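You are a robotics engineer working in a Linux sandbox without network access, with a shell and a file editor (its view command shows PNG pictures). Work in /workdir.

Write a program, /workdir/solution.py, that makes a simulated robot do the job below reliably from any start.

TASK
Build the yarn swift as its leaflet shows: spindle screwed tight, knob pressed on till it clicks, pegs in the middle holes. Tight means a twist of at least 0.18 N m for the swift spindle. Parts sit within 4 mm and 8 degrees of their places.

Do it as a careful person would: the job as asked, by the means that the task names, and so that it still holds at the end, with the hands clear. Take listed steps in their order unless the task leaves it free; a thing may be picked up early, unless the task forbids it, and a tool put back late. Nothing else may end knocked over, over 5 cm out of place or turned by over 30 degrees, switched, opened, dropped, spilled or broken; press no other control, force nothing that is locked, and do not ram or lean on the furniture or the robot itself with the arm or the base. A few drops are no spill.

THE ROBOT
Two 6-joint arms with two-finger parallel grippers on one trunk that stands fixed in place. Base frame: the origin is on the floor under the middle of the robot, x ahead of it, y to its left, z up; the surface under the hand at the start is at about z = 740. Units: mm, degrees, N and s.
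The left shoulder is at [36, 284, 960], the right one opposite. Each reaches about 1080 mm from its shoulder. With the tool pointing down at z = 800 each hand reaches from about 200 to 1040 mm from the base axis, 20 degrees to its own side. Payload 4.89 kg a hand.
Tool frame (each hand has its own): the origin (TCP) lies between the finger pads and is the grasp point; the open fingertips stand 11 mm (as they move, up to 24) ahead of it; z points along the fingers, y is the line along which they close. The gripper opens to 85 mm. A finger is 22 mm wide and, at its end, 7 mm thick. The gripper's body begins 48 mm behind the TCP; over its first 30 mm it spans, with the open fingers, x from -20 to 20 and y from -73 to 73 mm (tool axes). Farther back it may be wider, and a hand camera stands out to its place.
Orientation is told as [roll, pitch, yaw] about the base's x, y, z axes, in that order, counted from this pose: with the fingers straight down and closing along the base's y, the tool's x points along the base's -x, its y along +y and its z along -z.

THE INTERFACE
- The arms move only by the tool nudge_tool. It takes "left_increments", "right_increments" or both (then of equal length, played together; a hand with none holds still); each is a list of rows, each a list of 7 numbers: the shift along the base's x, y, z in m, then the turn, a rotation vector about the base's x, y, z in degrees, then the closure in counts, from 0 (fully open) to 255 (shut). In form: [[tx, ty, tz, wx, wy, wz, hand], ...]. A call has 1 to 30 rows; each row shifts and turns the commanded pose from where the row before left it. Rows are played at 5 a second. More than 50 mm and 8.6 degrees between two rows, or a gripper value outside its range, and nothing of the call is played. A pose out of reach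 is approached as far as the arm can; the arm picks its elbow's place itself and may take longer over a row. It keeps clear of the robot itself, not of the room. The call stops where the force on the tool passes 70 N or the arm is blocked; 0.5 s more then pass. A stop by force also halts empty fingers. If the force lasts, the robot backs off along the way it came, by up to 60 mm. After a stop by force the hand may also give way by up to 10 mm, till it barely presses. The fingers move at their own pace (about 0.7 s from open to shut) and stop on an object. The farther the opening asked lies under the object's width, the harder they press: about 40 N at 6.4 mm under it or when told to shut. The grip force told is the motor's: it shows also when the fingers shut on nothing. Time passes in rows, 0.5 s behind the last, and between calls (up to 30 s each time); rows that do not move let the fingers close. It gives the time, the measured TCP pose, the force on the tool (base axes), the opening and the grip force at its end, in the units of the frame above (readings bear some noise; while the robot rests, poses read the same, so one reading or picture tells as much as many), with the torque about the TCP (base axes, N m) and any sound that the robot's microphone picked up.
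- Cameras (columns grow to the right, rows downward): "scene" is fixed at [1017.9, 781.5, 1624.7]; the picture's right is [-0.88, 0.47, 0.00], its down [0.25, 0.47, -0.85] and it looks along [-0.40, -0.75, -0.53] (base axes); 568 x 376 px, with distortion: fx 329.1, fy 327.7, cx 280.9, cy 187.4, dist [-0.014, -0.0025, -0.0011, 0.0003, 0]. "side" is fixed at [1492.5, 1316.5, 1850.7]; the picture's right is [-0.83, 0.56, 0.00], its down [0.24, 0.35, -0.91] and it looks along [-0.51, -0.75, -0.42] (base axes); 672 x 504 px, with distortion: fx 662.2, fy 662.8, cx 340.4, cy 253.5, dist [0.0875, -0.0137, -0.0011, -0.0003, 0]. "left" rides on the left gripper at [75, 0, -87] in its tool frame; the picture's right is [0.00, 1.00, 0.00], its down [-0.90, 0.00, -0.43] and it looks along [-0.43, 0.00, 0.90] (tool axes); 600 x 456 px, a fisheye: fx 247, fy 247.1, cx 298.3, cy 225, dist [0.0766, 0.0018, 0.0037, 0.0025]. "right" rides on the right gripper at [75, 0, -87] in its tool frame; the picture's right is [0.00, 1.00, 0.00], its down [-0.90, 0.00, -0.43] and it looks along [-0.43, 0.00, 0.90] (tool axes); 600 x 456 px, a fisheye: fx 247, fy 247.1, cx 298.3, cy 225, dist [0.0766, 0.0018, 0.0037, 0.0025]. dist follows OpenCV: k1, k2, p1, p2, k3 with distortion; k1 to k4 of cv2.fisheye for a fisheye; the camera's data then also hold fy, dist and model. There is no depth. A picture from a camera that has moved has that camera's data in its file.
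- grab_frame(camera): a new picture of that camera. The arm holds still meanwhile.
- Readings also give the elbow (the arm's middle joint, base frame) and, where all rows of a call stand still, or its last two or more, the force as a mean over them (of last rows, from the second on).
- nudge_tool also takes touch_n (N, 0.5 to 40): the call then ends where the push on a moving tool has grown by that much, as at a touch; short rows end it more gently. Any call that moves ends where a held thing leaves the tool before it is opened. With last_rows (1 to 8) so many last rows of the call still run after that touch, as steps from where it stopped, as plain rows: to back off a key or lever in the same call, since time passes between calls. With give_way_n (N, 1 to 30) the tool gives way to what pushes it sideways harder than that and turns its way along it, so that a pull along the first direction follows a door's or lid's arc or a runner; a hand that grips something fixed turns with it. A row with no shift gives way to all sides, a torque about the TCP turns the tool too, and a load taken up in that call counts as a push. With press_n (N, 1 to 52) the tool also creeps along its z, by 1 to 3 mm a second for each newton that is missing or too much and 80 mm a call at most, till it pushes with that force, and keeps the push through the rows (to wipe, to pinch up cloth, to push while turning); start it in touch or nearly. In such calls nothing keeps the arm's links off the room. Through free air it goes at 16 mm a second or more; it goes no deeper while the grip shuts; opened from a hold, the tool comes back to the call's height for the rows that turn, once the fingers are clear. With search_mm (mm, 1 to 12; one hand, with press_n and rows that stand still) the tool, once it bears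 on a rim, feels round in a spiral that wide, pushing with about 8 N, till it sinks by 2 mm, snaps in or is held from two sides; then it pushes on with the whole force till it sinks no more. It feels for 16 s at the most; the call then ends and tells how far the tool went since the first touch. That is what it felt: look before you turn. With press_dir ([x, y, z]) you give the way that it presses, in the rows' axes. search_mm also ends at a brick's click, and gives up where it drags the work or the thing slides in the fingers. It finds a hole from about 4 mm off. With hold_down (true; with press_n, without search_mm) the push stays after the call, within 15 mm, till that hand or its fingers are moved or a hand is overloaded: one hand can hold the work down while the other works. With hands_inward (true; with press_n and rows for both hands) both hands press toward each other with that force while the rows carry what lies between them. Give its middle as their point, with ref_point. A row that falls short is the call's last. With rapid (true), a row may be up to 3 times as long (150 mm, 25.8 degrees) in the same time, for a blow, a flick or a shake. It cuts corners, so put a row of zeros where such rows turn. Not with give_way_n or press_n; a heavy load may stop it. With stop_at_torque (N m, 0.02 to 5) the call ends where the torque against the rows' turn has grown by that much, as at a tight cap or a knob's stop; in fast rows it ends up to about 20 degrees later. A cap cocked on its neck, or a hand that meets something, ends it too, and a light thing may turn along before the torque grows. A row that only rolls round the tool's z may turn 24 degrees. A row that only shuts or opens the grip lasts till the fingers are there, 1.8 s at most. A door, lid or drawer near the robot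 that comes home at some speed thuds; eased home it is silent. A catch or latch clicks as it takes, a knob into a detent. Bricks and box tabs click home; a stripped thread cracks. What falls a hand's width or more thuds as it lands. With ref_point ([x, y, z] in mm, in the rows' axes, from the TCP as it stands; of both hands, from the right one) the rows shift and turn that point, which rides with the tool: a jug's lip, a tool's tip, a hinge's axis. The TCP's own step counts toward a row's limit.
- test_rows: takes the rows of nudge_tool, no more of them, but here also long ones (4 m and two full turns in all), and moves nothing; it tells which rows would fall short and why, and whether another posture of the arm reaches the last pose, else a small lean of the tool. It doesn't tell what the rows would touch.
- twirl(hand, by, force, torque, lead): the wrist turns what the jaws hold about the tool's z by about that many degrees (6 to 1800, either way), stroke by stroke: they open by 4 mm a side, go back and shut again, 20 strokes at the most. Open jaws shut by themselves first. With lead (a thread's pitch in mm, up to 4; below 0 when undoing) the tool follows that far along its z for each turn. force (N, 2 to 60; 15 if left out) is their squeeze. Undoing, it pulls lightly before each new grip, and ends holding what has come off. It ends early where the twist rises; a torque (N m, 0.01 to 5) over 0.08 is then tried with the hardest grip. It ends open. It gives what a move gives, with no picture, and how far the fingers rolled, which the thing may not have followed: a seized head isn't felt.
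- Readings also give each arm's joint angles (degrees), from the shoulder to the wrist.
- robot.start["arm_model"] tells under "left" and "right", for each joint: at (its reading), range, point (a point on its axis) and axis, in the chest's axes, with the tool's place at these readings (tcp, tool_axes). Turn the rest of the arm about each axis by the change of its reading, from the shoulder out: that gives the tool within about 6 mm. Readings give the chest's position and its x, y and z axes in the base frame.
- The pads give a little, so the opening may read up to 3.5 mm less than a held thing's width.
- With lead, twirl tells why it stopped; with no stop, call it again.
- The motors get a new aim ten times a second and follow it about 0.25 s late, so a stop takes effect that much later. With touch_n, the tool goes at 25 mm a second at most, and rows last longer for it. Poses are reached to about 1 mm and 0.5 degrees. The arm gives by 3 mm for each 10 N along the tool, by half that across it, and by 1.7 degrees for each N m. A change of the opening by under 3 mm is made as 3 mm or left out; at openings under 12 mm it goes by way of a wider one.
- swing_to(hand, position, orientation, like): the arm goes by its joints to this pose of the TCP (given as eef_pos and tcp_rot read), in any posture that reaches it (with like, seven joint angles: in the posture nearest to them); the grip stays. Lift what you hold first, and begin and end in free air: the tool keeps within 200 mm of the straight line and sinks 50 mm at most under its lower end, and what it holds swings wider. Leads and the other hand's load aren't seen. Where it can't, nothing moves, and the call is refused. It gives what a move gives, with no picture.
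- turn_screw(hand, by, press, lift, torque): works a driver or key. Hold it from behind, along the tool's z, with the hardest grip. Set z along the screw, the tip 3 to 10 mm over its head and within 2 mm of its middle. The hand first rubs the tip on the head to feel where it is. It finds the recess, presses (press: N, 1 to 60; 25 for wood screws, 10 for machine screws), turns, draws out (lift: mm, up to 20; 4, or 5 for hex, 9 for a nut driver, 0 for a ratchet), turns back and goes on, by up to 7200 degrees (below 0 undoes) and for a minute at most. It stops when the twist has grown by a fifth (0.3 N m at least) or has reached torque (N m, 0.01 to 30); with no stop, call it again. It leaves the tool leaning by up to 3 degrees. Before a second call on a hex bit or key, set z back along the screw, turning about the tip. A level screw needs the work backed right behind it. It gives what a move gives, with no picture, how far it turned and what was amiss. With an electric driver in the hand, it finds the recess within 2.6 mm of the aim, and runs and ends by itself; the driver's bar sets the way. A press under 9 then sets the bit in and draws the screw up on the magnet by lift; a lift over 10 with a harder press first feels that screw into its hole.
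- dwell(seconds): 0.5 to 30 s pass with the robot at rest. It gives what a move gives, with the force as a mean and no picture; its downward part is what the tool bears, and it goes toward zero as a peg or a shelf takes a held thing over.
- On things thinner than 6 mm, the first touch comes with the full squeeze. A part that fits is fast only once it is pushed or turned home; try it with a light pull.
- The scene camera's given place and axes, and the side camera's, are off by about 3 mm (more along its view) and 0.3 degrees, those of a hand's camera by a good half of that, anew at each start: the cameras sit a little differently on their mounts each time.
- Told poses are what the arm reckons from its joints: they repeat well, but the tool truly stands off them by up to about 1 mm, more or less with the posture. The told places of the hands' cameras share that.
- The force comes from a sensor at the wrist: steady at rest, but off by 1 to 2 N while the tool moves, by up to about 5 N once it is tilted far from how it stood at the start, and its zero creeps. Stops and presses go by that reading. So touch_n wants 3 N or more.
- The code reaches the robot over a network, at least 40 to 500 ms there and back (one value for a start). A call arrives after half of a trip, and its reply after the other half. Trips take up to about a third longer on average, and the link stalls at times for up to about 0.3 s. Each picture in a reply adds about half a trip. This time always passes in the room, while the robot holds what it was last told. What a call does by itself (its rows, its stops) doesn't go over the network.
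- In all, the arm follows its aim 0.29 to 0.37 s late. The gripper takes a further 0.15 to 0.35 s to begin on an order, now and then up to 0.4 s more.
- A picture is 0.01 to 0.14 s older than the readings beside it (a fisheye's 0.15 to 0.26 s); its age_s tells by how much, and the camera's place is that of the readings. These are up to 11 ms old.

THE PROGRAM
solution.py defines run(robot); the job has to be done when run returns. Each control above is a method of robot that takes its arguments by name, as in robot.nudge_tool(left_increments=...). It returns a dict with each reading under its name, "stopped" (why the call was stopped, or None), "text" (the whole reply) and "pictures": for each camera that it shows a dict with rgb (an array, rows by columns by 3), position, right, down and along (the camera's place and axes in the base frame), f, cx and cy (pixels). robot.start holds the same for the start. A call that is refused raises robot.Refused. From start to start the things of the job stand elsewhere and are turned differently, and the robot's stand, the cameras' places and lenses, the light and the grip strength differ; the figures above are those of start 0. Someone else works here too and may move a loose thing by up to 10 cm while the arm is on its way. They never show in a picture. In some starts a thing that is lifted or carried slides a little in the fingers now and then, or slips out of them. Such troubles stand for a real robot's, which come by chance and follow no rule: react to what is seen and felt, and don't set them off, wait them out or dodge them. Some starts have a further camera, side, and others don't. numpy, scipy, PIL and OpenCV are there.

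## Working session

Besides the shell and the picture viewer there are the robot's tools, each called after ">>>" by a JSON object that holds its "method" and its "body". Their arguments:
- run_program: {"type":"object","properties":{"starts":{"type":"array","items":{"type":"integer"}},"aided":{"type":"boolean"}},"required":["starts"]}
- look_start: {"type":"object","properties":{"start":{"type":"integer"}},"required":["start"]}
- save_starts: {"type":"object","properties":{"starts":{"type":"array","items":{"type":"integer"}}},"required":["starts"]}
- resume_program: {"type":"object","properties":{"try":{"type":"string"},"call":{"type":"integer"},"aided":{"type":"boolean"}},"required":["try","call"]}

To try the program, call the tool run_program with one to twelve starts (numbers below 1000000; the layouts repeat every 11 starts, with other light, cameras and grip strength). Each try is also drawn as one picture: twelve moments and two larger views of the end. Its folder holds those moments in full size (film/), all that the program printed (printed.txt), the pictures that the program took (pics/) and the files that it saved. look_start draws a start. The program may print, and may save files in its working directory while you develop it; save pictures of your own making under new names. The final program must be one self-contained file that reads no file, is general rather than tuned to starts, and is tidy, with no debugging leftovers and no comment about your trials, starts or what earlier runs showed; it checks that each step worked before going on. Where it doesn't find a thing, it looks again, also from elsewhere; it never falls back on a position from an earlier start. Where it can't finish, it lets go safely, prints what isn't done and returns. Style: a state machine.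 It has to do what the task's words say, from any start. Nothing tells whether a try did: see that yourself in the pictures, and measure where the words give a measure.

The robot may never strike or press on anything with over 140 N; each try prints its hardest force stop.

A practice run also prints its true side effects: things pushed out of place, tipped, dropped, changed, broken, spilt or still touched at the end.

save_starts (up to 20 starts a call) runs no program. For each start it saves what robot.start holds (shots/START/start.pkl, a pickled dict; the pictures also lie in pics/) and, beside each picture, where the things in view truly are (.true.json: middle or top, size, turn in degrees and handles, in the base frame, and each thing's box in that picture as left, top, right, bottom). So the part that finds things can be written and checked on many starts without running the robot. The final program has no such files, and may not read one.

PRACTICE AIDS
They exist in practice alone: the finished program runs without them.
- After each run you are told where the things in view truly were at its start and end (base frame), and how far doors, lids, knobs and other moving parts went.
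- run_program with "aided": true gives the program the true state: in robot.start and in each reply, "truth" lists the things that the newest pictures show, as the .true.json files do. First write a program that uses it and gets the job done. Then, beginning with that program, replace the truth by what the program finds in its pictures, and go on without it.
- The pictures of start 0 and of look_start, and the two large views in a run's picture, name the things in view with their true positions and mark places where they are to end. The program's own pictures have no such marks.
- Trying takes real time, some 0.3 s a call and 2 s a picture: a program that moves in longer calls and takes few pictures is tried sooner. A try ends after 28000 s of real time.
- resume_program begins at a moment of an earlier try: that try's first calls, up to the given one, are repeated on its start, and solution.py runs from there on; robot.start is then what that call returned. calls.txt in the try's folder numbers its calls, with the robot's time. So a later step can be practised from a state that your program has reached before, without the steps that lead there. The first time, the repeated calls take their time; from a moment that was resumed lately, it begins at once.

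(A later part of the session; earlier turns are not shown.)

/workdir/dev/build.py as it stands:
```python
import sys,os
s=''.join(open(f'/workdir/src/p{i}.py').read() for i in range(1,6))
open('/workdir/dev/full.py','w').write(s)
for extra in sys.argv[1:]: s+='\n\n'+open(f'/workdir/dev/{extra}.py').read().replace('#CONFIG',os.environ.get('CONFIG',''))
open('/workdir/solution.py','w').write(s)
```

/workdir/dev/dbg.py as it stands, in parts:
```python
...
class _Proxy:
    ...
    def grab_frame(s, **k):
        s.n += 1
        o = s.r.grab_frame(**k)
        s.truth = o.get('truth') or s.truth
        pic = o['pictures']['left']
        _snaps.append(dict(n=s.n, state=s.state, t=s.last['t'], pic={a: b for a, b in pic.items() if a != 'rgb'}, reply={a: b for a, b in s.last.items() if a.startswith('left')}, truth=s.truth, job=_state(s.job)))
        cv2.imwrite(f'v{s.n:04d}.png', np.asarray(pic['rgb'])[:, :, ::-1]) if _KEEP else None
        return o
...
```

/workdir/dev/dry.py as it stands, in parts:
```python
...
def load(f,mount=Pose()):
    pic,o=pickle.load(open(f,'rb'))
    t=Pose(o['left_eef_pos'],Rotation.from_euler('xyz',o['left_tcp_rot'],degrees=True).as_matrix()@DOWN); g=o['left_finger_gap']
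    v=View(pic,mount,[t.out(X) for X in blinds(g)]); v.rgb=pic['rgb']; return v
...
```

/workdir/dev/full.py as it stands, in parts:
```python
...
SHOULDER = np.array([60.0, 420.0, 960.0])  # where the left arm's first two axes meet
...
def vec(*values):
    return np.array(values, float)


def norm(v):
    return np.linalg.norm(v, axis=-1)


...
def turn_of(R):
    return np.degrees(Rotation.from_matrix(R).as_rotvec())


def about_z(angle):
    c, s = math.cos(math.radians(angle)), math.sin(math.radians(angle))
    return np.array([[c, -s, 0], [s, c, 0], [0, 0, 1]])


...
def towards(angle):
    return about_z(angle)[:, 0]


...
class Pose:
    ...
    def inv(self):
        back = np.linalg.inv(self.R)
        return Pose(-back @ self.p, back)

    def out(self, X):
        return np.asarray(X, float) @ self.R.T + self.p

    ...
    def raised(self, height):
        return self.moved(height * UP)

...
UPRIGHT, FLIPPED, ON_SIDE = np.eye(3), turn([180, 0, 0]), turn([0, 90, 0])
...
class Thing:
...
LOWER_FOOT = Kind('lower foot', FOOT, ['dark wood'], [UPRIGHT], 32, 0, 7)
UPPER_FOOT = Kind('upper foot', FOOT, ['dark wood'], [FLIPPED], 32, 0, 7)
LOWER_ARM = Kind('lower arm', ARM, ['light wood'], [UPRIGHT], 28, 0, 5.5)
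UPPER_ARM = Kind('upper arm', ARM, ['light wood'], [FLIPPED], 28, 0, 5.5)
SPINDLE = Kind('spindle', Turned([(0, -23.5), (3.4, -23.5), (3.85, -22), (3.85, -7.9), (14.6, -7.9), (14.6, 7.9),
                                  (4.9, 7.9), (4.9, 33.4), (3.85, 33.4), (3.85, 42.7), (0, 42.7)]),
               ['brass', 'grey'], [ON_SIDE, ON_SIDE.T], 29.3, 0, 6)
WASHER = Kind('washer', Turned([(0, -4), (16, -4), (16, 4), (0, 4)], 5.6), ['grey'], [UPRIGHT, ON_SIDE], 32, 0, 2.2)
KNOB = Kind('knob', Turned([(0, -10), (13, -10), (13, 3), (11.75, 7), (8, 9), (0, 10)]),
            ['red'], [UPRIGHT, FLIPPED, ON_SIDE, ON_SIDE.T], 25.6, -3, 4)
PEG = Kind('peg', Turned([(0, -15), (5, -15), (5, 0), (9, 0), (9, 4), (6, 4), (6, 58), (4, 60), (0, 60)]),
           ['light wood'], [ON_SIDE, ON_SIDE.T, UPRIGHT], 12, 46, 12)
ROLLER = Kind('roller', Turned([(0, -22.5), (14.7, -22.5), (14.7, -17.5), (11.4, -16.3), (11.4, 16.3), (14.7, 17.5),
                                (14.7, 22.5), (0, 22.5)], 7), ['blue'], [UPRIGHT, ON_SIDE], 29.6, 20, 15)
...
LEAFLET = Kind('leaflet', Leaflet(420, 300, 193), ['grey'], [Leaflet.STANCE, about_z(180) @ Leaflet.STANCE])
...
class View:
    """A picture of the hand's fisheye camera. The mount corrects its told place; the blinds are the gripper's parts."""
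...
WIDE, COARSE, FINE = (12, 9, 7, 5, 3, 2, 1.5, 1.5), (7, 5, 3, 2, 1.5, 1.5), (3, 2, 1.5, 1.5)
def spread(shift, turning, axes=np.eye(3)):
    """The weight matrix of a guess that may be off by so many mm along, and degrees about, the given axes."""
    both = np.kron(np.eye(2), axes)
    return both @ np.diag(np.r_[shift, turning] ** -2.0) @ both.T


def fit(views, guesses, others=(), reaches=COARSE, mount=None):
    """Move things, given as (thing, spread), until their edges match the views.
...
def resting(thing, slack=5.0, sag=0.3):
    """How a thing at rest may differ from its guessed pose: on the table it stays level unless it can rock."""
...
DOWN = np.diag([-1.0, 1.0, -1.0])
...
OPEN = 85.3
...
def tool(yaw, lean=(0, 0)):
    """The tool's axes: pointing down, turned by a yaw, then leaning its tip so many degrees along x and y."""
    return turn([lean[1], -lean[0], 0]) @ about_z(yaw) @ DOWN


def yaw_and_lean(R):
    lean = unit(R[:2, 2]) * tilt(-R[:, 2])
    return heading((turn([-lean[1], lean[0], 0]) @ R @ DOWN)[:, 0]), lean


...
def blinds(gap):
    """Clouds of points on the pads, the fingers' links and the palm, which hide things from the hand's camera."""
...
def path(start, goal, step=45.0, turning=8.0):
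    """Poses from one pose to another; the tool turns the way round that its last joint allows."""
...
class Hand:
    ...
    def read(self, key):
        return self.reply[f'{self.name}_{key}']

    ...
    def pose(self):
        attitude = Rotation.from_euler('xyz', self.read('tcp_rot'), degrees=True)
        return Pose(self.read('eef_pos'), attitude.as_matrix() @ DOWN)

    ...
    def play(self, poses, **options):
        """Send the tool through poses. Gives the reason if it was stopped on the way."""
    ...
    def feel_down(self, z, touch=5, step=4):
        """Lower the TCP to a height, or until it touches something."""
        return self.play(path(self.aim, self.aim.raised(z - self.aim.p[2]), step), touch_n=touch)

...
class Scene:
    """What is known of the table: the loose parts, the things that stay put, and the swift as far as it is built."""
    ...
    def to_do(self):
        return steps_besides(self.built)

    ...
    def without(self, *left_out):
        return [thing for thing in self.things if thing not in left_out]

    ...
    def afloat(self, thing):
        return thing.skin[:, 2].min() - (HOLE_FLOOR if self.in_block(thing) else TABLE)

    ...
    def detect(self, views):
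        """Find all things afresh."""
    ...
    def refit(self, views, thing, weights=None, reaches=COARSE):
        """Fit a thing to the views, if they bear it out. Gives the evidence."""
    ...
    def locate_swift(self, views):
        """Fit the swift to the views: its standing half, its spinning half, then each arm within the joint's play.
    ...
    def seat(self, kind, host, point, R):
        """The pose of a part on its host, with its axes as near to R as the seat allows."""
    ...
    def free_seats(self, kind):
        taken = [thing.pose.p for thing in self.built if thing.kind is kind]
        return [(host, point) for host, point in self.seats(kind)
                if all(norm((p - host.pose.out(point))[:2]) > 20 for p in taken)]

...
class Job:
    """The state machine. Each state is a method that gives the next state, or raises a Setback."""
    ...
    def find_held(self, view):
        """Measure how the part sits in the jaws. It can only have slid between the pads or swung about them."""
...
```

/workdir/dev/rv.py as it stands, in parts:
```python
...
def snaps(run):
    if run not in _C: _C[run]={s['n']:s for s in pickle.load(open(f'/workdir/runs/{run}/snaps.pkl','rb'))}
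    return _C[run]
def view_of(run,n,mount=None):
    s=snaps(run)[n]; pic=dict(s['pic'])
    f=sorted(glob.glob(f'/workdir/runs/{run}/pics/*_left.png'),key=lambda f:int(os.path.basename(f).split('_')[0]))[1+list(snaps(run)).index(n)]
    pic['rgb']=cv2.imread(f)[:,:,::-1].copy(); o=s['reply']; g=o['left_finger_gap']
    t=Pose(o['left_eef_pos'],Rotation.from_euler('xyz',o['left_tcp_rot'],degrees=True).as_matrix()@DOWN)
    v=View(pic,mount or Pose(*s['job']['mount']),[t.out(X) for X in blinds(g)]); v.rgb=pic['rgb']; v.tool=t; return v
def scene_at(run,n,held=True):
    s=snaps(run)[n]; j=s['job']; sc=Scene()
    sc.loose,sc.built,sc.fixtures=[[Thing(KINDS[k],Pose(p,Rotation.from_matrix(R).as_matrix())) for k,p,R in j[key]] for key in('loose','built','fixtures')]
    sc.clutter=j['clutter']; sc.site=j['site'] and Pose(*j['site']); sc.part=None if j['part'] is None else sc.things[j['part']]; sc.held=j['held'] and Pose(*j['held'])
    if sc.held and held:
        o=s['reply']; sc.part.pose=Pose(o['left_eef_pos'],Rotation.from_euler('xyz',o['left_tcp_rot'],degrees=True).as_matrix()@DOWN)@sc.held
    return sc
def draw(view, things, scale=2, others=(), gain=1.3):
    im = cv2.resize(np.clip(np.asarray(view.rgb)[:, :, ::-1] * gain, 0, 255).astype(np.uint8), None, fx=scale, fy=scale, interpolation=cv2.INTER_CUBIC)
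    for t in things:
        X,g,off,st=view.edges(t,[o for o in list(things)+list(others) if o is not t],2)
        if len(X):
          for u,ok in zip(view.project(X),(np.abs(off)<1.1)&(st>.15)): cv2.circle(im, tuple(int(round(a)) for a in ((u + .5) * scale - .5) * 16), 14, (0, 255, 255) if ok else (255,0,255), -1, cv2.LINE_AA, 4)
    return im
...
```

```bash
cd /workdir && cat > dev/off.py <<'E'
exec(open('/workdir/dev/rv.py').read())
import json
CAM_R=np.array([[0,1,0],[-.9,0,-.43],[-.43,0,.9]]).T
def pic_view(run,n,mount=Pose(),gap=OPEN):
    pic=json.load(open(f'/workdir/runs/{run}/pics/{n:03d}_left.json')); pic['rgb']=cv2.imread(f'/workdir/runs/{run}/pics/{n:03d}_left.png')[:,:,::-1].copy()
    told=View(pic,mount,[]).told; t=told@REL.inv()
    v=View(pic,mount,[t.out(X) for X in blinds(gap)]); v.rgb=pic['rgb']; v.tool=t; return v
_s=snaps('032_start137'); _n=list(_s)[3]; _v=view_of('032_start137',_n); REL=_v.tool.inv()@_v.told
def calibrated(run,survey,cal):
    sc=Scene(); vs=[pic_view(run,n) for n in survey]; sc.detect(vs)
    bar=min((t for t in sc.loose if not t.kind.round),key=lambda t:norm(t.pose.p-SHOULDER)); views=[pic_view(run,n) for n in cal]
    near=[t for t in sc.things if t.kind is not LEAFLET and norm(t.pose.p-bar.pose.p)<200]
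    for t in near: t.pose=t.pose.raised(-sc.afloat(t))
    fit(views,[(t,resting(t,sag=.02)) for t in near],sc.without(*near),WIDE,spread((2.5,2.5,5),(.3,.3,.3)))
    return views[0].told.inv()@views[0].camera,sc
E
cat > /tmp/t23.py <<'E'
exec(open('/workdir/dev/off.py').read())
run='031_start137'
m,sc=calibrated(run,(7,11,14,18,21,25),(29,33,38)); print('mount',m.p,turn_of(m.R).round(2).tolist()); pickle.dump((m.p,m.R),open('/tmp/m137.pkl','wb'))
ims=[]
for n in (368,371,380,395,399,407,416,425,432,461,465,472):
    v=pic_view(run,n,m,12); print(n,v.tool.p,yaw_and_lean(v.tool.R))
    ims.append(cv2.resize(np.clip(v.rgb[185:300,240:360,::-1]*1.2,0,255).astype(np.uint8),None,fx=3.5,fy=3.5,interpolation=cv2.INTER_CUBIC)); cv2.putText(ims[-1],str(n),(5,20),0,.7,(0,255,255),2)
cv2.imwrite('/tmp/a.png',np.vstack([np.hstack(ims[i:i+4]) for i in (0,4,8)]))
E
OMP_NUM_THREADS=1 python3 /tmp/t23.py; grep "mount" runs/032_start137/log.txt; sed -n 329,395p runs/031_start137/calls.txt | awk '{printf "%s:%s%s ",$1,$2,($4=="grab_frame"?"G":"")}'
```

```text
mount [ 3.  -1.1 -1.4] [-0.15, -0.01, -0.08]
368 [493.2 -24.2 824.6] (-45.091804096333334, array([0.2, 0.2]))
371 [566.1 -50.5 885. ] (-45.07138016772075, array([0.2, 0.2]))
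380 [566.2 -49.7 903.1] (-45.08964250899191, array([0.2, 0.2]))
395 [477.4  18.6 824.2] (-45.10863008790768, array([0.2, 0.2]))
399 [ 677.1 -109.6  885.2] (-45.09433805292337, array([0.2, 0.2]))
407 [ 676.4 -109.4  884.1] (-45.101175918653055, array([0.2, 0.2]))
416 [ 674.3 -110.5  883.4] (-45.388994133427076, array([ 0.1, -0. ]))
425 [ 675.  -110.   883.4] (-44.98907272084613, array([0.6, 0.1]))
432 [ 676.2 -111.6  860.3] (-45.65396448184306, array([0.4, 0.3]))
461 [462.7  60.6 823.8] (-45.1680088623621, array([-0.1,  0.1]))
465 [738.8   1.  885. ] (-45.18912657438217, array([-0.1,  0.1]))
472 [738.9   0.4 883.8] (-45.1804232090581, array([0. , 0.1]))
      mount [2.94, -1.18, -1.35] [-0.15, 0.0, -0.08]
      #182 343.4 {'press_n': 6, 'stop_at_torque': 0.12} p [655.9 -27.1 787.4] F [0.1, 0.3, 0.1] M [0.0, 0.03, -0.17] gap 30.0 | stopped in row 26 (left hand): the torque grew by the amount asked; the commanded pose is now the measured one / rel 22.0 foot 62.0
329:570.3G 330:572.2 331:573.2 332:574.1 333:575.1 334:577.7 335:579.3 336:581.0 337:582.0 338:582.1G 339:584.3 340:586.3 341:587.2 342:587.4G 343:590.5 344:592.2 345:593.2 346:593.4G 347:594.6 348:596.8 349:597.8 350:599.4 351:600.3 352:600.5G 353:607.7 354:610.1 355:611.1 356:611.2G 357:612.6 358:613.5 359:616.1 360:616.9 361:618.3 362:619.5 363:620.5 364:620.6G 365:622.4 366:624.9 367:626.3 368:643.7 369:645.4 370:646.8 371:647.7 372:647.8G 373:649.7 374:652.4 375:653.8 376:671.2 377:672.7 378:674.1 379:675.1 380:675.2G 381:676.9 382:677.9 383:680.6 384:682.2 385:699.6 386:700.6 387:700.7G 388:704.4 389:706.2 390:707.2 391:708.2 392:708.3G 393:710.4 394:712.3 395:713.2 
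```

View /tmp/a.png

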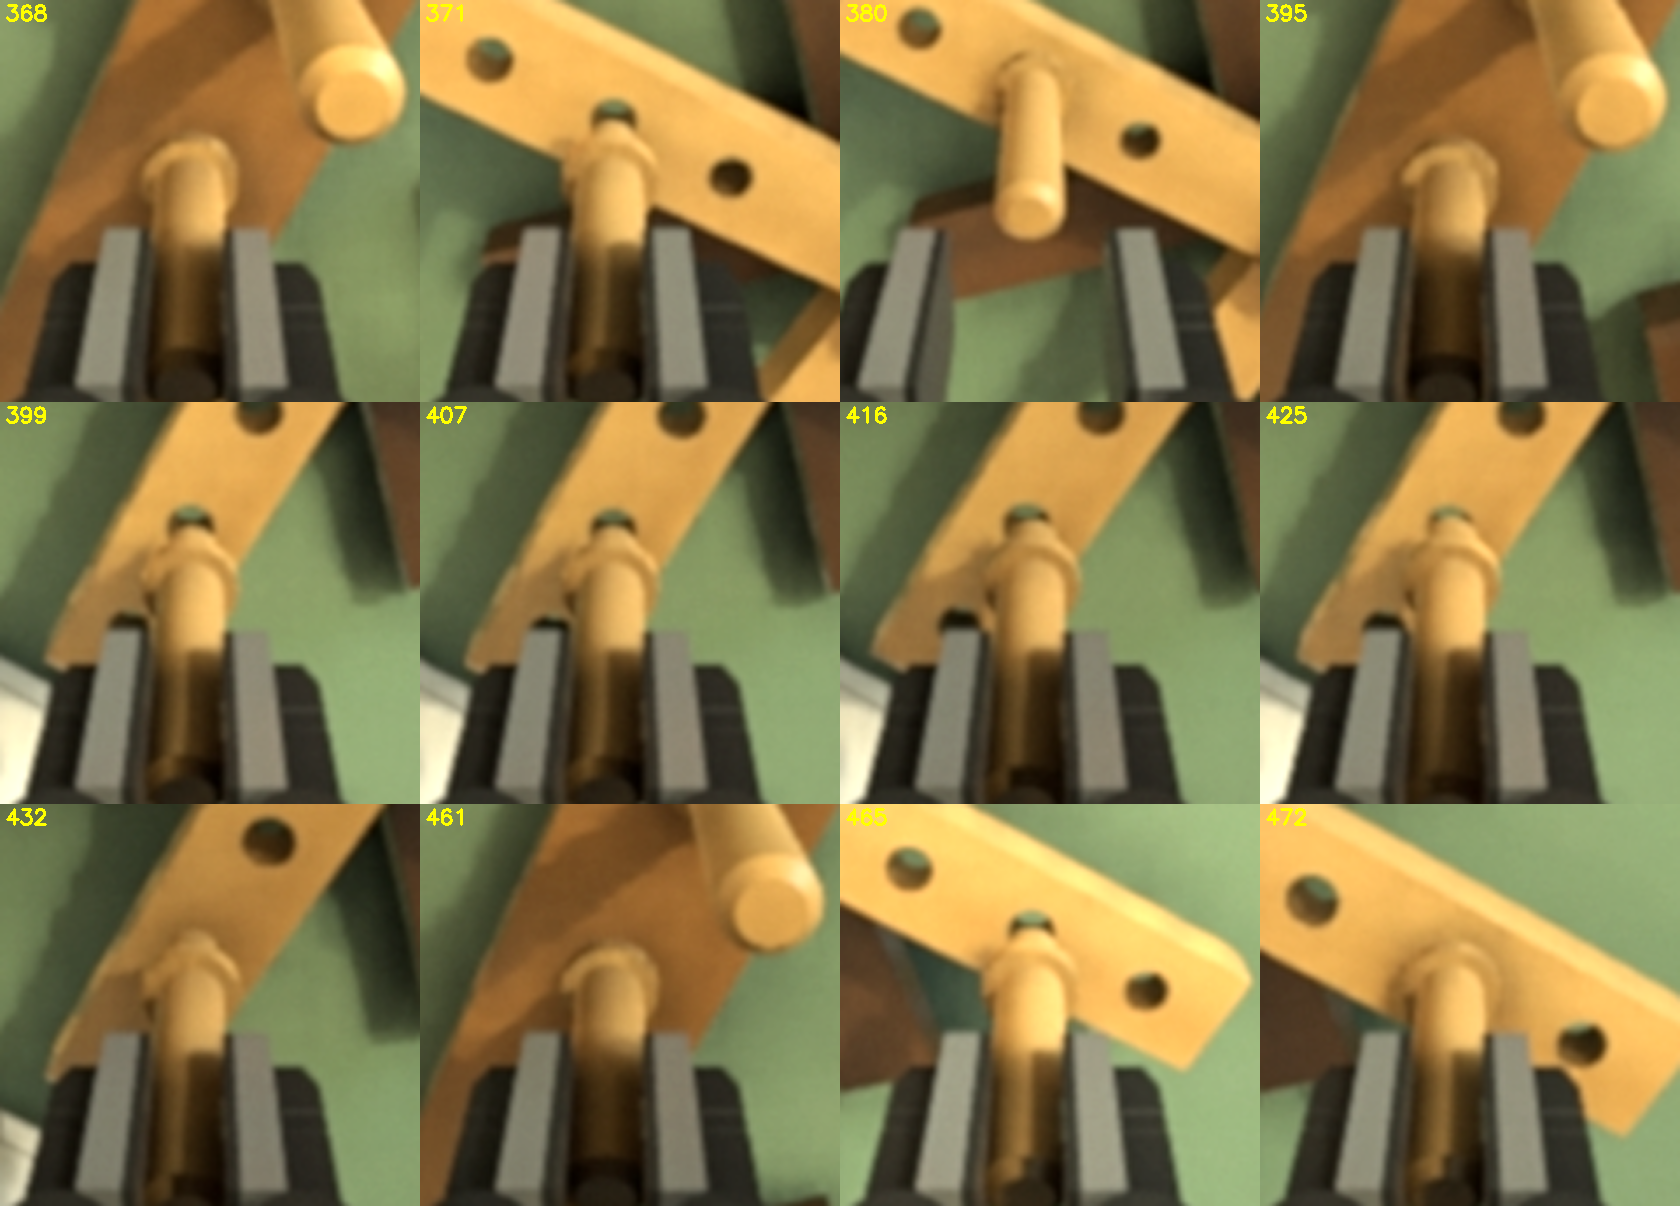

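```bash
cd /workdir && sed -n 415,426p runs/031_start137/calls.txt | tr '\n' ';'; cat > dev/probe.py <<'E'
def run(robot):
    np.set_printoptions(precision=1, suppress=True)
    hand = Hand(robot, 'left'); hand.closure = 255.0
    def show(tag):
        o = hand.reply
        print(tag, o['left_eef_pos'], o['left_force'], o['left_moment'], o['left_finger_gap'], o['stopped'], [l for l in o['text'].split('\n') if 'heard' in l])
    def truth():
        hand.play([hand.aim]); o = robot.grab_frame(camera='left')
        print('   ', [(x['name'][-5:], x['centre'], x.get('tilt')) for x in o['truth'] if any(k in x['name'] for k in ('arm', 'knob', 'swift peg', 'spindle')) and x['centre'][0] > 540])
    show('start'); truth()
    for i in range(5):
        hand.feel_down(hand.aim.p[2] - 2, touch=4, step=1.5); show('down')
    truth()
E
python3 dev/build.py probe
```

```text
415 739.6 s grab_frame;416 746.7 s nudge_tool;417 747.7 s nudge_tool;418 747.8 s grab_frame;419 749.2 s nudge_tool;420 751.8 s nudge_tool;421 753.4 s nudge_tool;422 755.1 s nudge_tool;423 756.5 s nudge_tool;424 757.4 s nudge_tool;425 757.5 s grab_frame;426 764.8 s nudge_tool;
```

>>> {"method": "resume_program", "body": {"try": "031_start137", "call": 359, "aided": true}}

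```text
start 137: the program ran to its end; ended at 625 s after 9 calls; force stops 0; side effects: swift peg2 is still touched; picture: runs/033_start137/film.png
truly, at the start (base frame, mm): lower swift foot middle [656.0, -21.0, 750.0], turned 135.0 degrees; upper swift foot middle [805.0, 60.0, 750.0], turned 90.0 degrees; bearing washer middle [668.0, 119.0, 744.0], turned 142.0 degrees; swift arm middle [870.0, 26.0, 748.0], turned -95.0 degrees; swift arm middle [976.0, 72.0, 748.0], turned -82.0 degrees; swift peg middle [449.0, 102.0, 788.0], turned -160.0 degrees; yarn roller middle [352.0, 59.0, 762.0], turned -107.0 degrees; swift peg middle [464.0, 59.0, 788.0], turned -160.0 degrees; yarn roller middle [361.0, -11.0, 762.0], turned -160.0 degrees; swift peg middle [479.0, 17.0, 788.0], turned -160.0 degrees; yarn roller middle [365.0, -136.0, 762.0], turned -23.0 degrees; swift peg middle [494.0, -25.0, 788.0], turned -160.0 degrees; yarn roller middle [436.0, 180.0, 762.0], turned 40.0 degrees; swift spindle middle [472.0, -157.0, 755.0], turned 153.0 degrees; swift knob middle [609.0, 174.0, 750.0], turned -99.0 degrees; yarn swift leaflet middle [786.0, -287.0, 873.0], turned -170.0 degrees
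truly, at the end (base frame, mm): lower swift foot middle [654.0, -26.0, 750.0], turned 152.0 degrees; upper swift foot middle [654.0, -26.0, 750.0], turned 62.0 degrees; bearing washer middle [654.0, -25.0, 780.0], turned 127.0 degrees; swift arm middle [654.0, -26.0, 794.0], turned -73.0 degrees; swift arm middle [654.0, -26.0, 794.0], turned -163.0 degrees; swift peg middle [449.0, 102.0, 788.0], turned -160.0 degrees; yarn roller middle [352.0, 59.0, 762.0], turned -107.0 degrees; swift peg middle [464.0, 59.0, 788.0], turned -160.0 degrees; yarn roller middle [361.0, -11.0, 762.0], turned -160.0 degrees; swift peg middle [678.0, -111.0, 829.0], turned -160.0 degrees; yarn roller middle [365.0, -136.0, 762.0], turned -23.0 degrees; swift peg middle [569.0, -55.0, 824.0], turned -160.0 degrees; yarn roller middle [436.0, 180.0, 762.0], turned 40.0 degrees; swift spindle middle [654.0, -26.0, 777.0], turned 83.0 degrees; swift knob middle [655.0, -26.0, 812.0], turned -114.0 degrees; yarn swift leaflet middle [786.0, -287.0, 873.0], turned -170.0 degrees
start [676.6, -109.2, 866.7] [-0.1, -0.6, 1.7] [0.06, 0.01, -0.01] 12.0 stopped in row 9 (left hand): the force on the tool changed by as much as was asked; the commanded pose now lies on the row's line, as far along as the tool got ['heard: pop']
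    [('t arm', [654.0, -26.0, 793.0], 4), ('t arm', [654.0, -26.0, 793.0], 177), ('t peg', [678.0, -111.0, 832.0], 0), ('t peg', [568.0, -53.0, 823.0], 3), ('indle', [654.0, -26.0, 777.0], 0), (' knob', [654.0, -25.0, 812.0], 0)]
down [676.9, -109.2, 867.6] [-0.4, 0.0, 5.6] [0.12, 0.01, -0.02] 12.0 None []
down [677.2, -109.1, 868.0] [-0.3, -0.5, 2.5] [0.11, 0.0, -0.02] 12.0 stopped in row 2 (left hand): the force on the tool changed by as much as was asked; the commanded pose now lies on the row's line, as far along as the tool got []
down [677.4, -109.2, 867.7] [0.0, -0.1, 5.4] [0.11, 0.05, -0.03] 12.0 None []
down [677.3, -109.3, 867.5] [-0.4, -0.2, 7.6] [0.11, 0.0, -0.02] 12.0 None []
down [676.9, -109.3, 864.4] [-0.3, -0.9, 5.9] [0.1, -0.05, -0.02] 12.0 None ['heard: pop']
    [('t arm', [654.0, -26.0, 794.0], 7), ('t arm', [654.0, -26.0, 794.0], 174), ('t peg', [678.0, -111.0, 829.0], 0), ('t peg', [569.0, -55.0, 824.0], 6), ('indle', [654.0, -26.0, 777.0], 0), (' knob', [655.0, -26.0, 812.0], 6)]
```

```bash
cd /workdir && cat > /tmp/t24.py <<'E'
exec(open('/workdir/dev/off.py').read())
run='031_start137'; m=Pose(*pickle.load(open('/tmp/m137.pkl','rb')))
ref=scene_at('032_start137',[n for n,s in snaps('032_start137').items() if s['state']=='pick' and len(s['job']['built'])==7][0])
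def scene(npeg):
    sc=Scene(); sc.fixtures=ref.fixtures; sc.site=Pose((654,-26,740),about_z(152)); H=lambda z,y,R=UPRIGHT:Pose((654,-26,z),about_z(y)@R)
    sc.built=[Thing(LOWER_FOOT,H(750,152)),Thing(UPPER_FOOT,H(750,62,FLIPPED)),Thing(SPINDLE,H(768,0)),Thing(WASHER,H(780,0)),Thing(LOWER_ARM,H(792,-73)),Thing(UPPER_ARM,H(792,-163,FLIPPED)),Thing(KNOB,H(813.3,0))]
    sc.built+=[Thing(PEG,Pose((*p,800))) for p in [(568,-52),(680,-112)][:npeg]]
    return sc
class R: start={'left_eef_pos':[0,0,0],'left_tcp_rot':[0,0,0],'left_finger_gap':12}
ims=[]
for npeg,pk,als,p0,hi,pt in ((0,368,(371,),(494,-25),5,(90,0,0)),(1,395,(399,407,416,425),(479,17),4,(90,0,0)),(2,461,(465,),(464,59),5,(-90,0,0))):
    sc=scene(npeg); part=Thing(PEG,Pose((*p0,766))); sc.loose=[part]
    v=pic_view(run,pk,m,12); e=sc.refit([v],part); held=v.tool.inv()@part.pose; print('pick',pk,part.pose.p,'held',held.p,turn_of(held.R@DOWN),ev(e))
    for n in als:
        v=pic_view(run,n,m,12); job=Job(R); job.scene,job.part,job.held=sc,part,held
        job.hand.reply={'left_eef_pos':v.tool.p,'left_tcp_rot':Rotation.from_matrix(v.tool.R@DOWN).as_euler('xyz',degrees=True)}
        exp=v.tool@held; job.find_held(v); held=job.held; sc.locate_swift([v]); host=sc.built[hi]; h0=host.pose.out(pt)
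        e=sc.refit([v],host,spread((.5,.5,.1),(.3,.3,.3)),FINE); tip=part.pose.out([0,0,-15]); h=host.pose.out(pt)
        print('  align',n,'held',held.p,'tilt',part.pose.R[:2,2]*57.3,'exp tip',exp.out([0,0,-15]),'tip',tip,'hole',h0,h,'yaw',round(host.pose.yaw,1),'hub',host.pose.p,'goal',(sc.seat(PEG,host,pt,part.pose.R)@held.inv()).p)
        ims.append(cv2.getRectSubPix(draw(v,[part,host],6,sc.things,1.1),(520,520),(300*6,232*6)))
cv2.imwrite('/tmp/a.png',np.vstack([np.hstack(ims[:3]),np.hstack(ims[3:])]))
E
OMP_NUM_THREADS=1 python3 /tmp/t24.py
```

```text
pick 368 [494.2 -24.3 766.1] held [-0.7  0.3 58.5] [  0.3   0.2 -45.1] {'shown': 0.71, 'colour': 0.52, 'bare': 0.0, 'edges': 0.67, 'votes': 27.0, 'good': 1.0}
  align 371 held [-0.7  0.2 58.5] tilt [ 0.  -0.1] exp tip [567.  -50.6 811.5] tip [566.9 -50.6 811.5] hole [567.3 -50.3 792. ] [567.3 -50.3 792.1] yaw -163.3 hub [653.5 -24.4 792.6] goal [566.4 -50.  858.5]
pick 395 [478.7  18.1 766.1] held [-1.2  0.3 58.1] [  0.2   0.1 -45.1] {'shown': 0.74, 'colour': 0.42, 'bare': 0.0, 'edges': 0.67, 'votes': 24.0, 'good': 1.0}
  align 399 held [-1.5  0.6 58.1] tilt [ 0. -0.] exp tip [ 678.5 -110.1  812.1] tip [ 678.8 -110.1  812.1] hole [ 678.8 -110.2  792.4] [ 678.8 -110.2  792.5] yaw -73.8 hub [653.7 -23.7 792.8] goal [ 677.1 -109.7  858.1]
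  align 407 held [-1.5  0.6 58.1] tilt [ 0.  -0.1] exp tip [ 678.1 -109.8  811. ] tip [ 678.1 -109.8  811. ] hole [ 678.5 -109.8  792.6] [ 678.5 -109.8  792.7] yaw -73.9 hub [653.5 -23.4 792.8] goal [ 676.8 -109.2  858.1]
  align 416 held [-0.4  0.8 58.1] tilt [0.1 0. ] exp tip [ 675.9 -111.2  810.3] tip [ 675.2 -110.3  810.3] hole [ 674.2 -111.1  792.6] [ 674.2 -111.1  792.7] yaw -76.8 hub [653.6 -23.4 792.9] goal [ 673.1 -111.4  858.1]
  align 425 held [ 0.1  0.8 58.1] tilt [-0.4 -0.1] exp tip [ 676.5 -109.6  810.3] tip [ 676.1 -109.3  810.3] hole [ 676.2 -110.5  792.7] [ 676.2 -110.4  792.8] yaw -75.4 hub [653.5 -23.4 792.9] goal [ 675.5 -111.1  858.1]
pick 461 [463.6  60.3 766.1] held [-1.   0.4 57.8] [  0.   -0.1 -45.2] {'shown': 0.72, 'colour': 0.42, 'bare': 0.0, 'edges': 0.66, 'votes': 24.0, 'good': 1.0}
  align 465 held [-1.2  0.4 57.7] tilt [ 0. -0.] exp tip [739.7   0.7 812.3] tip [739.8   0.5 812.3] hole [740.6  -0.4 792.6] [740.7  -0.3 792.6] yaw -164.8 hub [653.9 -24.  793.1] goal [739.6   0.2 857.7]
```

View /tmp/a.png

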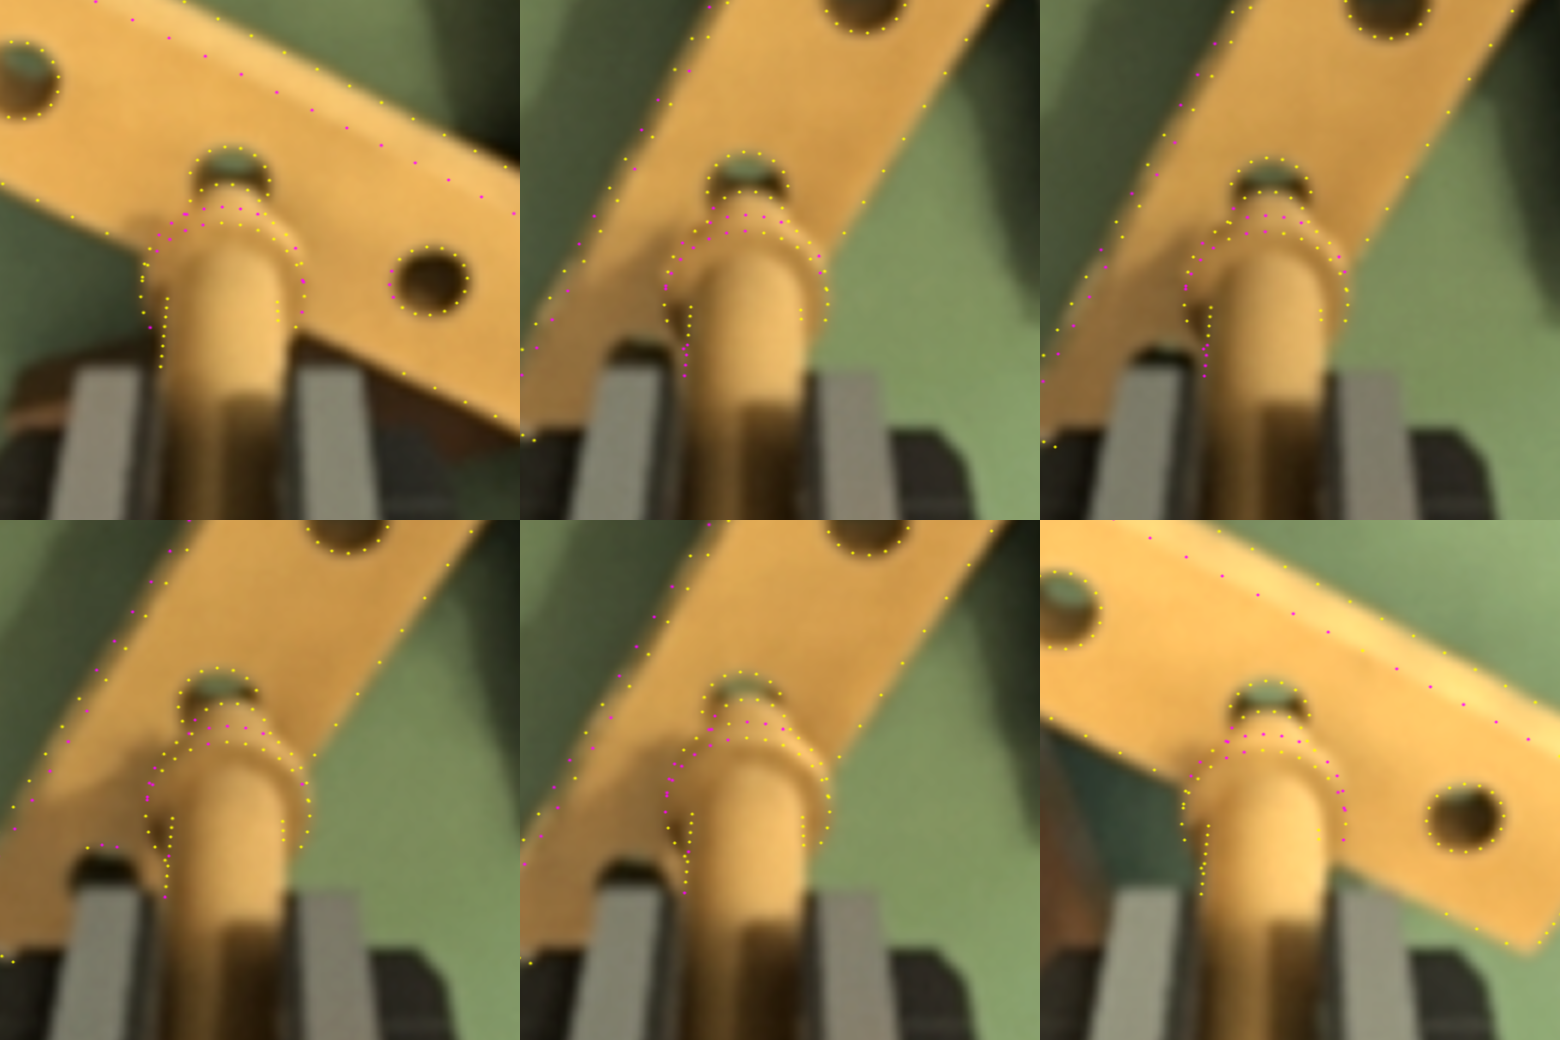

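```bash
cd /workdir && cat > dev/bias.py <<'E'
exec(open('/workdir/dev/rv.py').read())
class R: start={'left_eef_pos':[0,0,0],'left_tcp_rot':[0,0,0],'left_finger_gap':12}
def cases(kind,pattern=('021','023','026','032')):
    for d in sorted(glob.glob('/workdir/runs/0*')):
        run=os.path.basename(d)
        if run[:3] not in pattern or not os.path.exists(d+'/snaps.pkl'): continue
        S=snaps(run); ns=list(S)
        for i,n in enumerate(ns):
            s=S[n]
            if s['state']=='align' and S[ns[i-1]]['state']=='pick' and s['job']['held'] and s['truth']:
                sc=scene_at(run,n)
                if sc.part.kind is kind and sc.to_do[0] is kind and sc.site is not None and norm((sc.part.pose.p-sc.site.p)[:2])<100: yield run,ns[i-1],n,sc,s
def job_for(sc,v):
    job=Job(R); job.scene,job.part,job.held=sc,sc.part,sc.held
    job.hand.reply={'left_eef_pos':v.tool.p,'left_tcp_rot':Rotation.from_matrix(v.tool.R@DOWN).as_euler('xyz',degrees=True),'left_finger_gap':12}
    return job
def truths(kind,s,sc):
    T=s['truth']; part=sc.part
    me=min((x for x in T if ('swift peg' if kind is PEG else 'roller') in x['name']),key=lambda x:norm(vec(*x['centre'])-part.pose.out([0,0,22.5*(kind is PEG)])))
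    if kind is PEG: c=[vec(*x['centre'])+k*90*towards(x['yaw']) for x in T if 'arm' in x['name'] for k in(-1,1)]
    else: c=[vec(*x['centre']) for x in T if 'swift peg' in x['name']]
    return vec(*me['centre']),min(c,key=lambda p:norm((p-part.pose.p)[:2]))
if __name__=='__main__':
    kind={'peg':PEG,'roller':ROLLER}[sys.argv[1]]; rows=[]
    for run,pk,n,sc,s in cases(kind):
        v=view_of(run,n); job=job_for(sc,v); part=sc.part; before=part.pose; tp,th=truths(kind,s,sc)
        host,pt=min(sc.free_seats(kind),key=lambda h:norm((h[0].pose.out(h[1])-part.pose.p)[:2]))
        try: job.find_held(v)
        except Setback: continue
        sc.locate_swift([v]); play=1 if host.kind is PEG else .3
        sc.refit([v],host,spread((.5,.5,.1),(play,play,.3)),FINE); h=host.pose.out(pt)
        ax=lambda d:(d*(1,1,0))@v.tool.R
        rows.append((int(run.split('start')[1]),*ax(before.p-tp)[:2],*ax(part.pose.p-tp)[:2],*ax(h-th)[:2],host.pose.p[2]-(792 if kind is PEG else 800)))
    A=np.array(rows); np.set_printoptions(precision=2)
    for k in np.unique(A[:,0]):
        B=A[A[:,0]==k]; print(int(k),len(B),'pick',B[:,1:3].mean(0),'held',B[:,3:5].mean(0),'seat',B[:,5:7].mean(0),'rel',(B[:,5:7]-B[:,3:5]).mean(0),'dz',B[:,7].mean().round(2))
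    for name,d in (('seat-held',A[:,5:7]-A[:,3:5]),('seat-pick',A[:,5:7]-A[:,1:3])): print(name,len(d),d.mean(0),d.std(0))
E
(OMP_NUM_THREADS=1 python3 dev/bias.py roller > /tmp/b2.txt 2>&1 &); OMP_NUM_THREADS=1 python3 dev/bias.py peg; sleep 20; cat /tmp/b2.txt
```

```text
4 4 pick [-0.54 -0.29] held [-0.57 -0.58] seat [ 0.21 -0.67] rel [ 0.79 -0.09] dz 0.27
100 4 pick [-0.61 -0.31] held [-0.6  -0.12] seat [ 0.51 -0.32] rel [ 1.11 -0.2 ] dz 0.71
101 4 pick [0.28 0.61] held [-0.28  0.57] seat [0.37 0.18] rel [ 0.65 -0.39] dz 0.85
102 4 pick [-1.56  0.54] held [-1.7   0.49] seat [0.27 0.56] rel [1.97 0.07] dz 0.91
103 4 pick [-0.04 -0.91] held [-0.15 -0.87] seat [ 0.96 -0.65] rel [1.12 0.22] dz 0.27
104 4 pick [-0.98  0.07] held [-0.98 -0.2 ] seat [-0.69 -0.33] rel [ 0.29 -0.13] dz 0.55
105 4 pick [ 0.61 -0.61] held [ 0.4  -0.53] seat [ 0.15 -0.98] rel [-0.24 -0.45] dz 0.0
106 4 pick [-0.5  1. ] held [-0.56  0.82] seat [-0.62  1.57] rel [-0.05  0.75] dz -0.33
107 4 pick [ 1.45 -0.37] held [ 0.44 -0.35] seat [0.3  0.22] rel [-0.14  0.57] dz 0.35
120 4 pick [-0.57  0.3 ] held [-0.69  0.11] seat [-0.13 -0.12] rel [ 0.55 -0.23] dz 0.51
121 4 pick [-0.39  0.55] held [-0.55  0.6 ] seat [-0.02  0.6 ] rel [0.53 0.  ] dz 0.68
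122 4 pick [-0.73  0.77] held [-1.1   0.66] seat [-0.35  0.18] rel [ 0.76 -0.48] dz 1.37
123 4 pick [0.14 0.6 ] held [-1.05  0.37] seat [-0.35  0.01] rel [ 0.7  -0.36] dz 0.51
124 4 pick [-0.52 -0.09] held [-0.7 -0.1] seat [0.48 0.05] rel [1.18 0.15] dz 0.75
125 4 pick [-1.18  0.28] held [-1.25  0.34] seat [-0.28  0.59] rel [0.97 0.25] dz 0.54
126 4 pick [-1.03 -0.07] held [-1.19 -0.08] seat [0.06 0.04] rel [1.25 0.12] dz 0.66
127 4 pick [-0.14 -0.1 ] held [-0.24 -0.19] seat [ 0.47 -0.7 ] rel [ 0.71 -0.5 ] dz 0.55
137 4 pick [0.89 0.24] held [0.6  0.38] seat [1.61 0.97] rel [1.01 0.6 ] dz 0.84
seat-held 72 [ 0.73 -0.  ] [0.69 0.64]
seat-pick 72 [ 0.47 -0.06] [0.91 0.71]
4 4 pick [-0.51 -0.65] held [-0.53 -0.61] seat [ 7.61 12.  ] rel [ 8.15 12.61] dz 0.48
100 4 pick [-0.21 -0.34] held [-0.33  0.11] seat [0.83 0.02] rel [ 1.16 -0.09] dz 0.28
101 5 pick [-0.18  0.57] held [-0.26  0.66] seat [1.28 0.48] rel [ 1.54 -0.18] dz 0.59
102 4 pick [-0.52  0.59] held [-0.51  0.71] seat [0.91 0.33] rel [ 1.43 -0.38] dz 0.21
103 4 pick [ 0.17 -0.33] held [ 0.3  -0.54] seat [ 1.63 -0.41] rel [1.33 0.13] dz 0.11
104 4 pick [-0.47 -0.57] held [-0.61 -0.41] seat [ 0.22 -0.59] rel [ 0.83 -0.18] dz 0.39
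105 7 pick [ 0.03 -0.66] held [-1.18 -0.56] seat [ 0.69 -0.7 ] rel [ 1.86 -0.14] dz 0.1
106 4 pick [-0.68  0.4 ] held [-0.96  0.25] seat [-0.17  0.54] rel [0.79 0.29] dz 0.44
107 4 pick [ 0.37 -0.44] held [ 0.22 -0.15] seat [0.94 0.16] rel [0.72 0.31] dz 0.64
120 4 pick [-0.89 -0.05] held [-0.69  0.07] seat [ 0.7  -0.01] rel [ 1.39 -0.08] dz -0.42
121 4 pick [-0.69  0.37] held [-0.83  0.28] seat [0.42 0.36] rel [1.26 0.08] dz -0.13
122 4 pick [-1.    0.12] held [-1.34  0.52] seat [-0.04  0.44] rel [ 1.3  -0.08] dz -0.27
123 4 pick [-0.87 -0.22] held [-0.83 -0.13] seat [-0.14 -0.12] rel [0.69 0.01] dz 0.21
124 4 pick [ 0.22 -0.07] held [ 0.17 -0.09] seat [ 1.49 -0.18] rel [ 1.32 -0.08] dz -0.52
125 4 pick [-1.12  0.43] held [-1.27  0.36] seat [-0.16 -0.07] rel [ 1.11 -0.43] dz -1.11
126 4 pick [-1.09  0.04] held [-1.03 -0.14] seat [ 0.03 -0.1 ] rel [1.06 0.03] dz 0.19
127 4 pick [0.32 0.03] held [-0.17 -0.08] seat [1.08 0.07] rel [1.26 0.14] dz 1.05
137 4 pick [0.67 0.83] held [0.41 1.01] seat [1.65 1.45] rel [1.24 0.45] dz 0.48
seat-held 76 [1.59 0.64] [3.38 5.69]
seat-pick 76 [1.38 0.71] [3.37 5.72]
```

```bash
cd /workdir && ls && ls dev runs | head -100 && wc -l src/*.py && cat dev/build.py
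```

```text
dev
pics
runs
shots
solution.py
src
src_021
src_024
src_026
src_030
src_031
start0
dev:
base.py
bias.py
build.py
cam.py
col.py
dbg.py
dims.py
dims2.py
dry.py
e1.py
e2.py
e3.py
e4.py
e5.py
e6.py
ed.py
f.sh
full.py
lay.py
m0.py
mkres.py
mont.py
off.py
old_solution.py
probe.py
res.py
rp.py
rv.py
sm.py
t1.py
t2.py
v0.py

runs:
002_start0
003_start0
004_start0
005_start0
006_start4
007_start4
008_start4
009_start4
010_start4
011_start4
013_start4
014_start4
015_start4
016_start4
017_start0
017_start1
017_start10
017_start12
017_start2
017_start3
017_start31
017_start4
017_start5
017_start6
017_start7
017_start8
018_start0
018_start6
019_start0
019_start4
020_start0
020_start1
020_start2
020_start3
020_start5
020_start7
021_start10
021_start4
021_start6
021_start8
022_start4
023_start100
023_start101
023_start102
023_start103
023_start104
023_start105
023_start106
023_start107
024_start108
024_start109
024_start110
024_start111
024_start112
024_start113
025_start114
025_start115
025_start116
025_start117
025_start118
025_start119
026_start120
026_start121
026_start122
026_start123
  348 src/p1.py
  330 src/p2.py
  263 src/p3.py
  515 src/p4.py
  477 src/p5.py
 1933 total
import sys,os
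s=''.join(open(f'/workdir/src/p{i}.py').read() for i in range(1,6))
open('/workdir/dev/full.py','w').write(s)
for extra in sys.argv[1:]: s+='\n\n'+open(f'/workdir/dev/{extra}.py').read().replace('#CONFIG',os.environ.get('CONFIG',''))
open('/workdir/solution.py','w').write(s)
```

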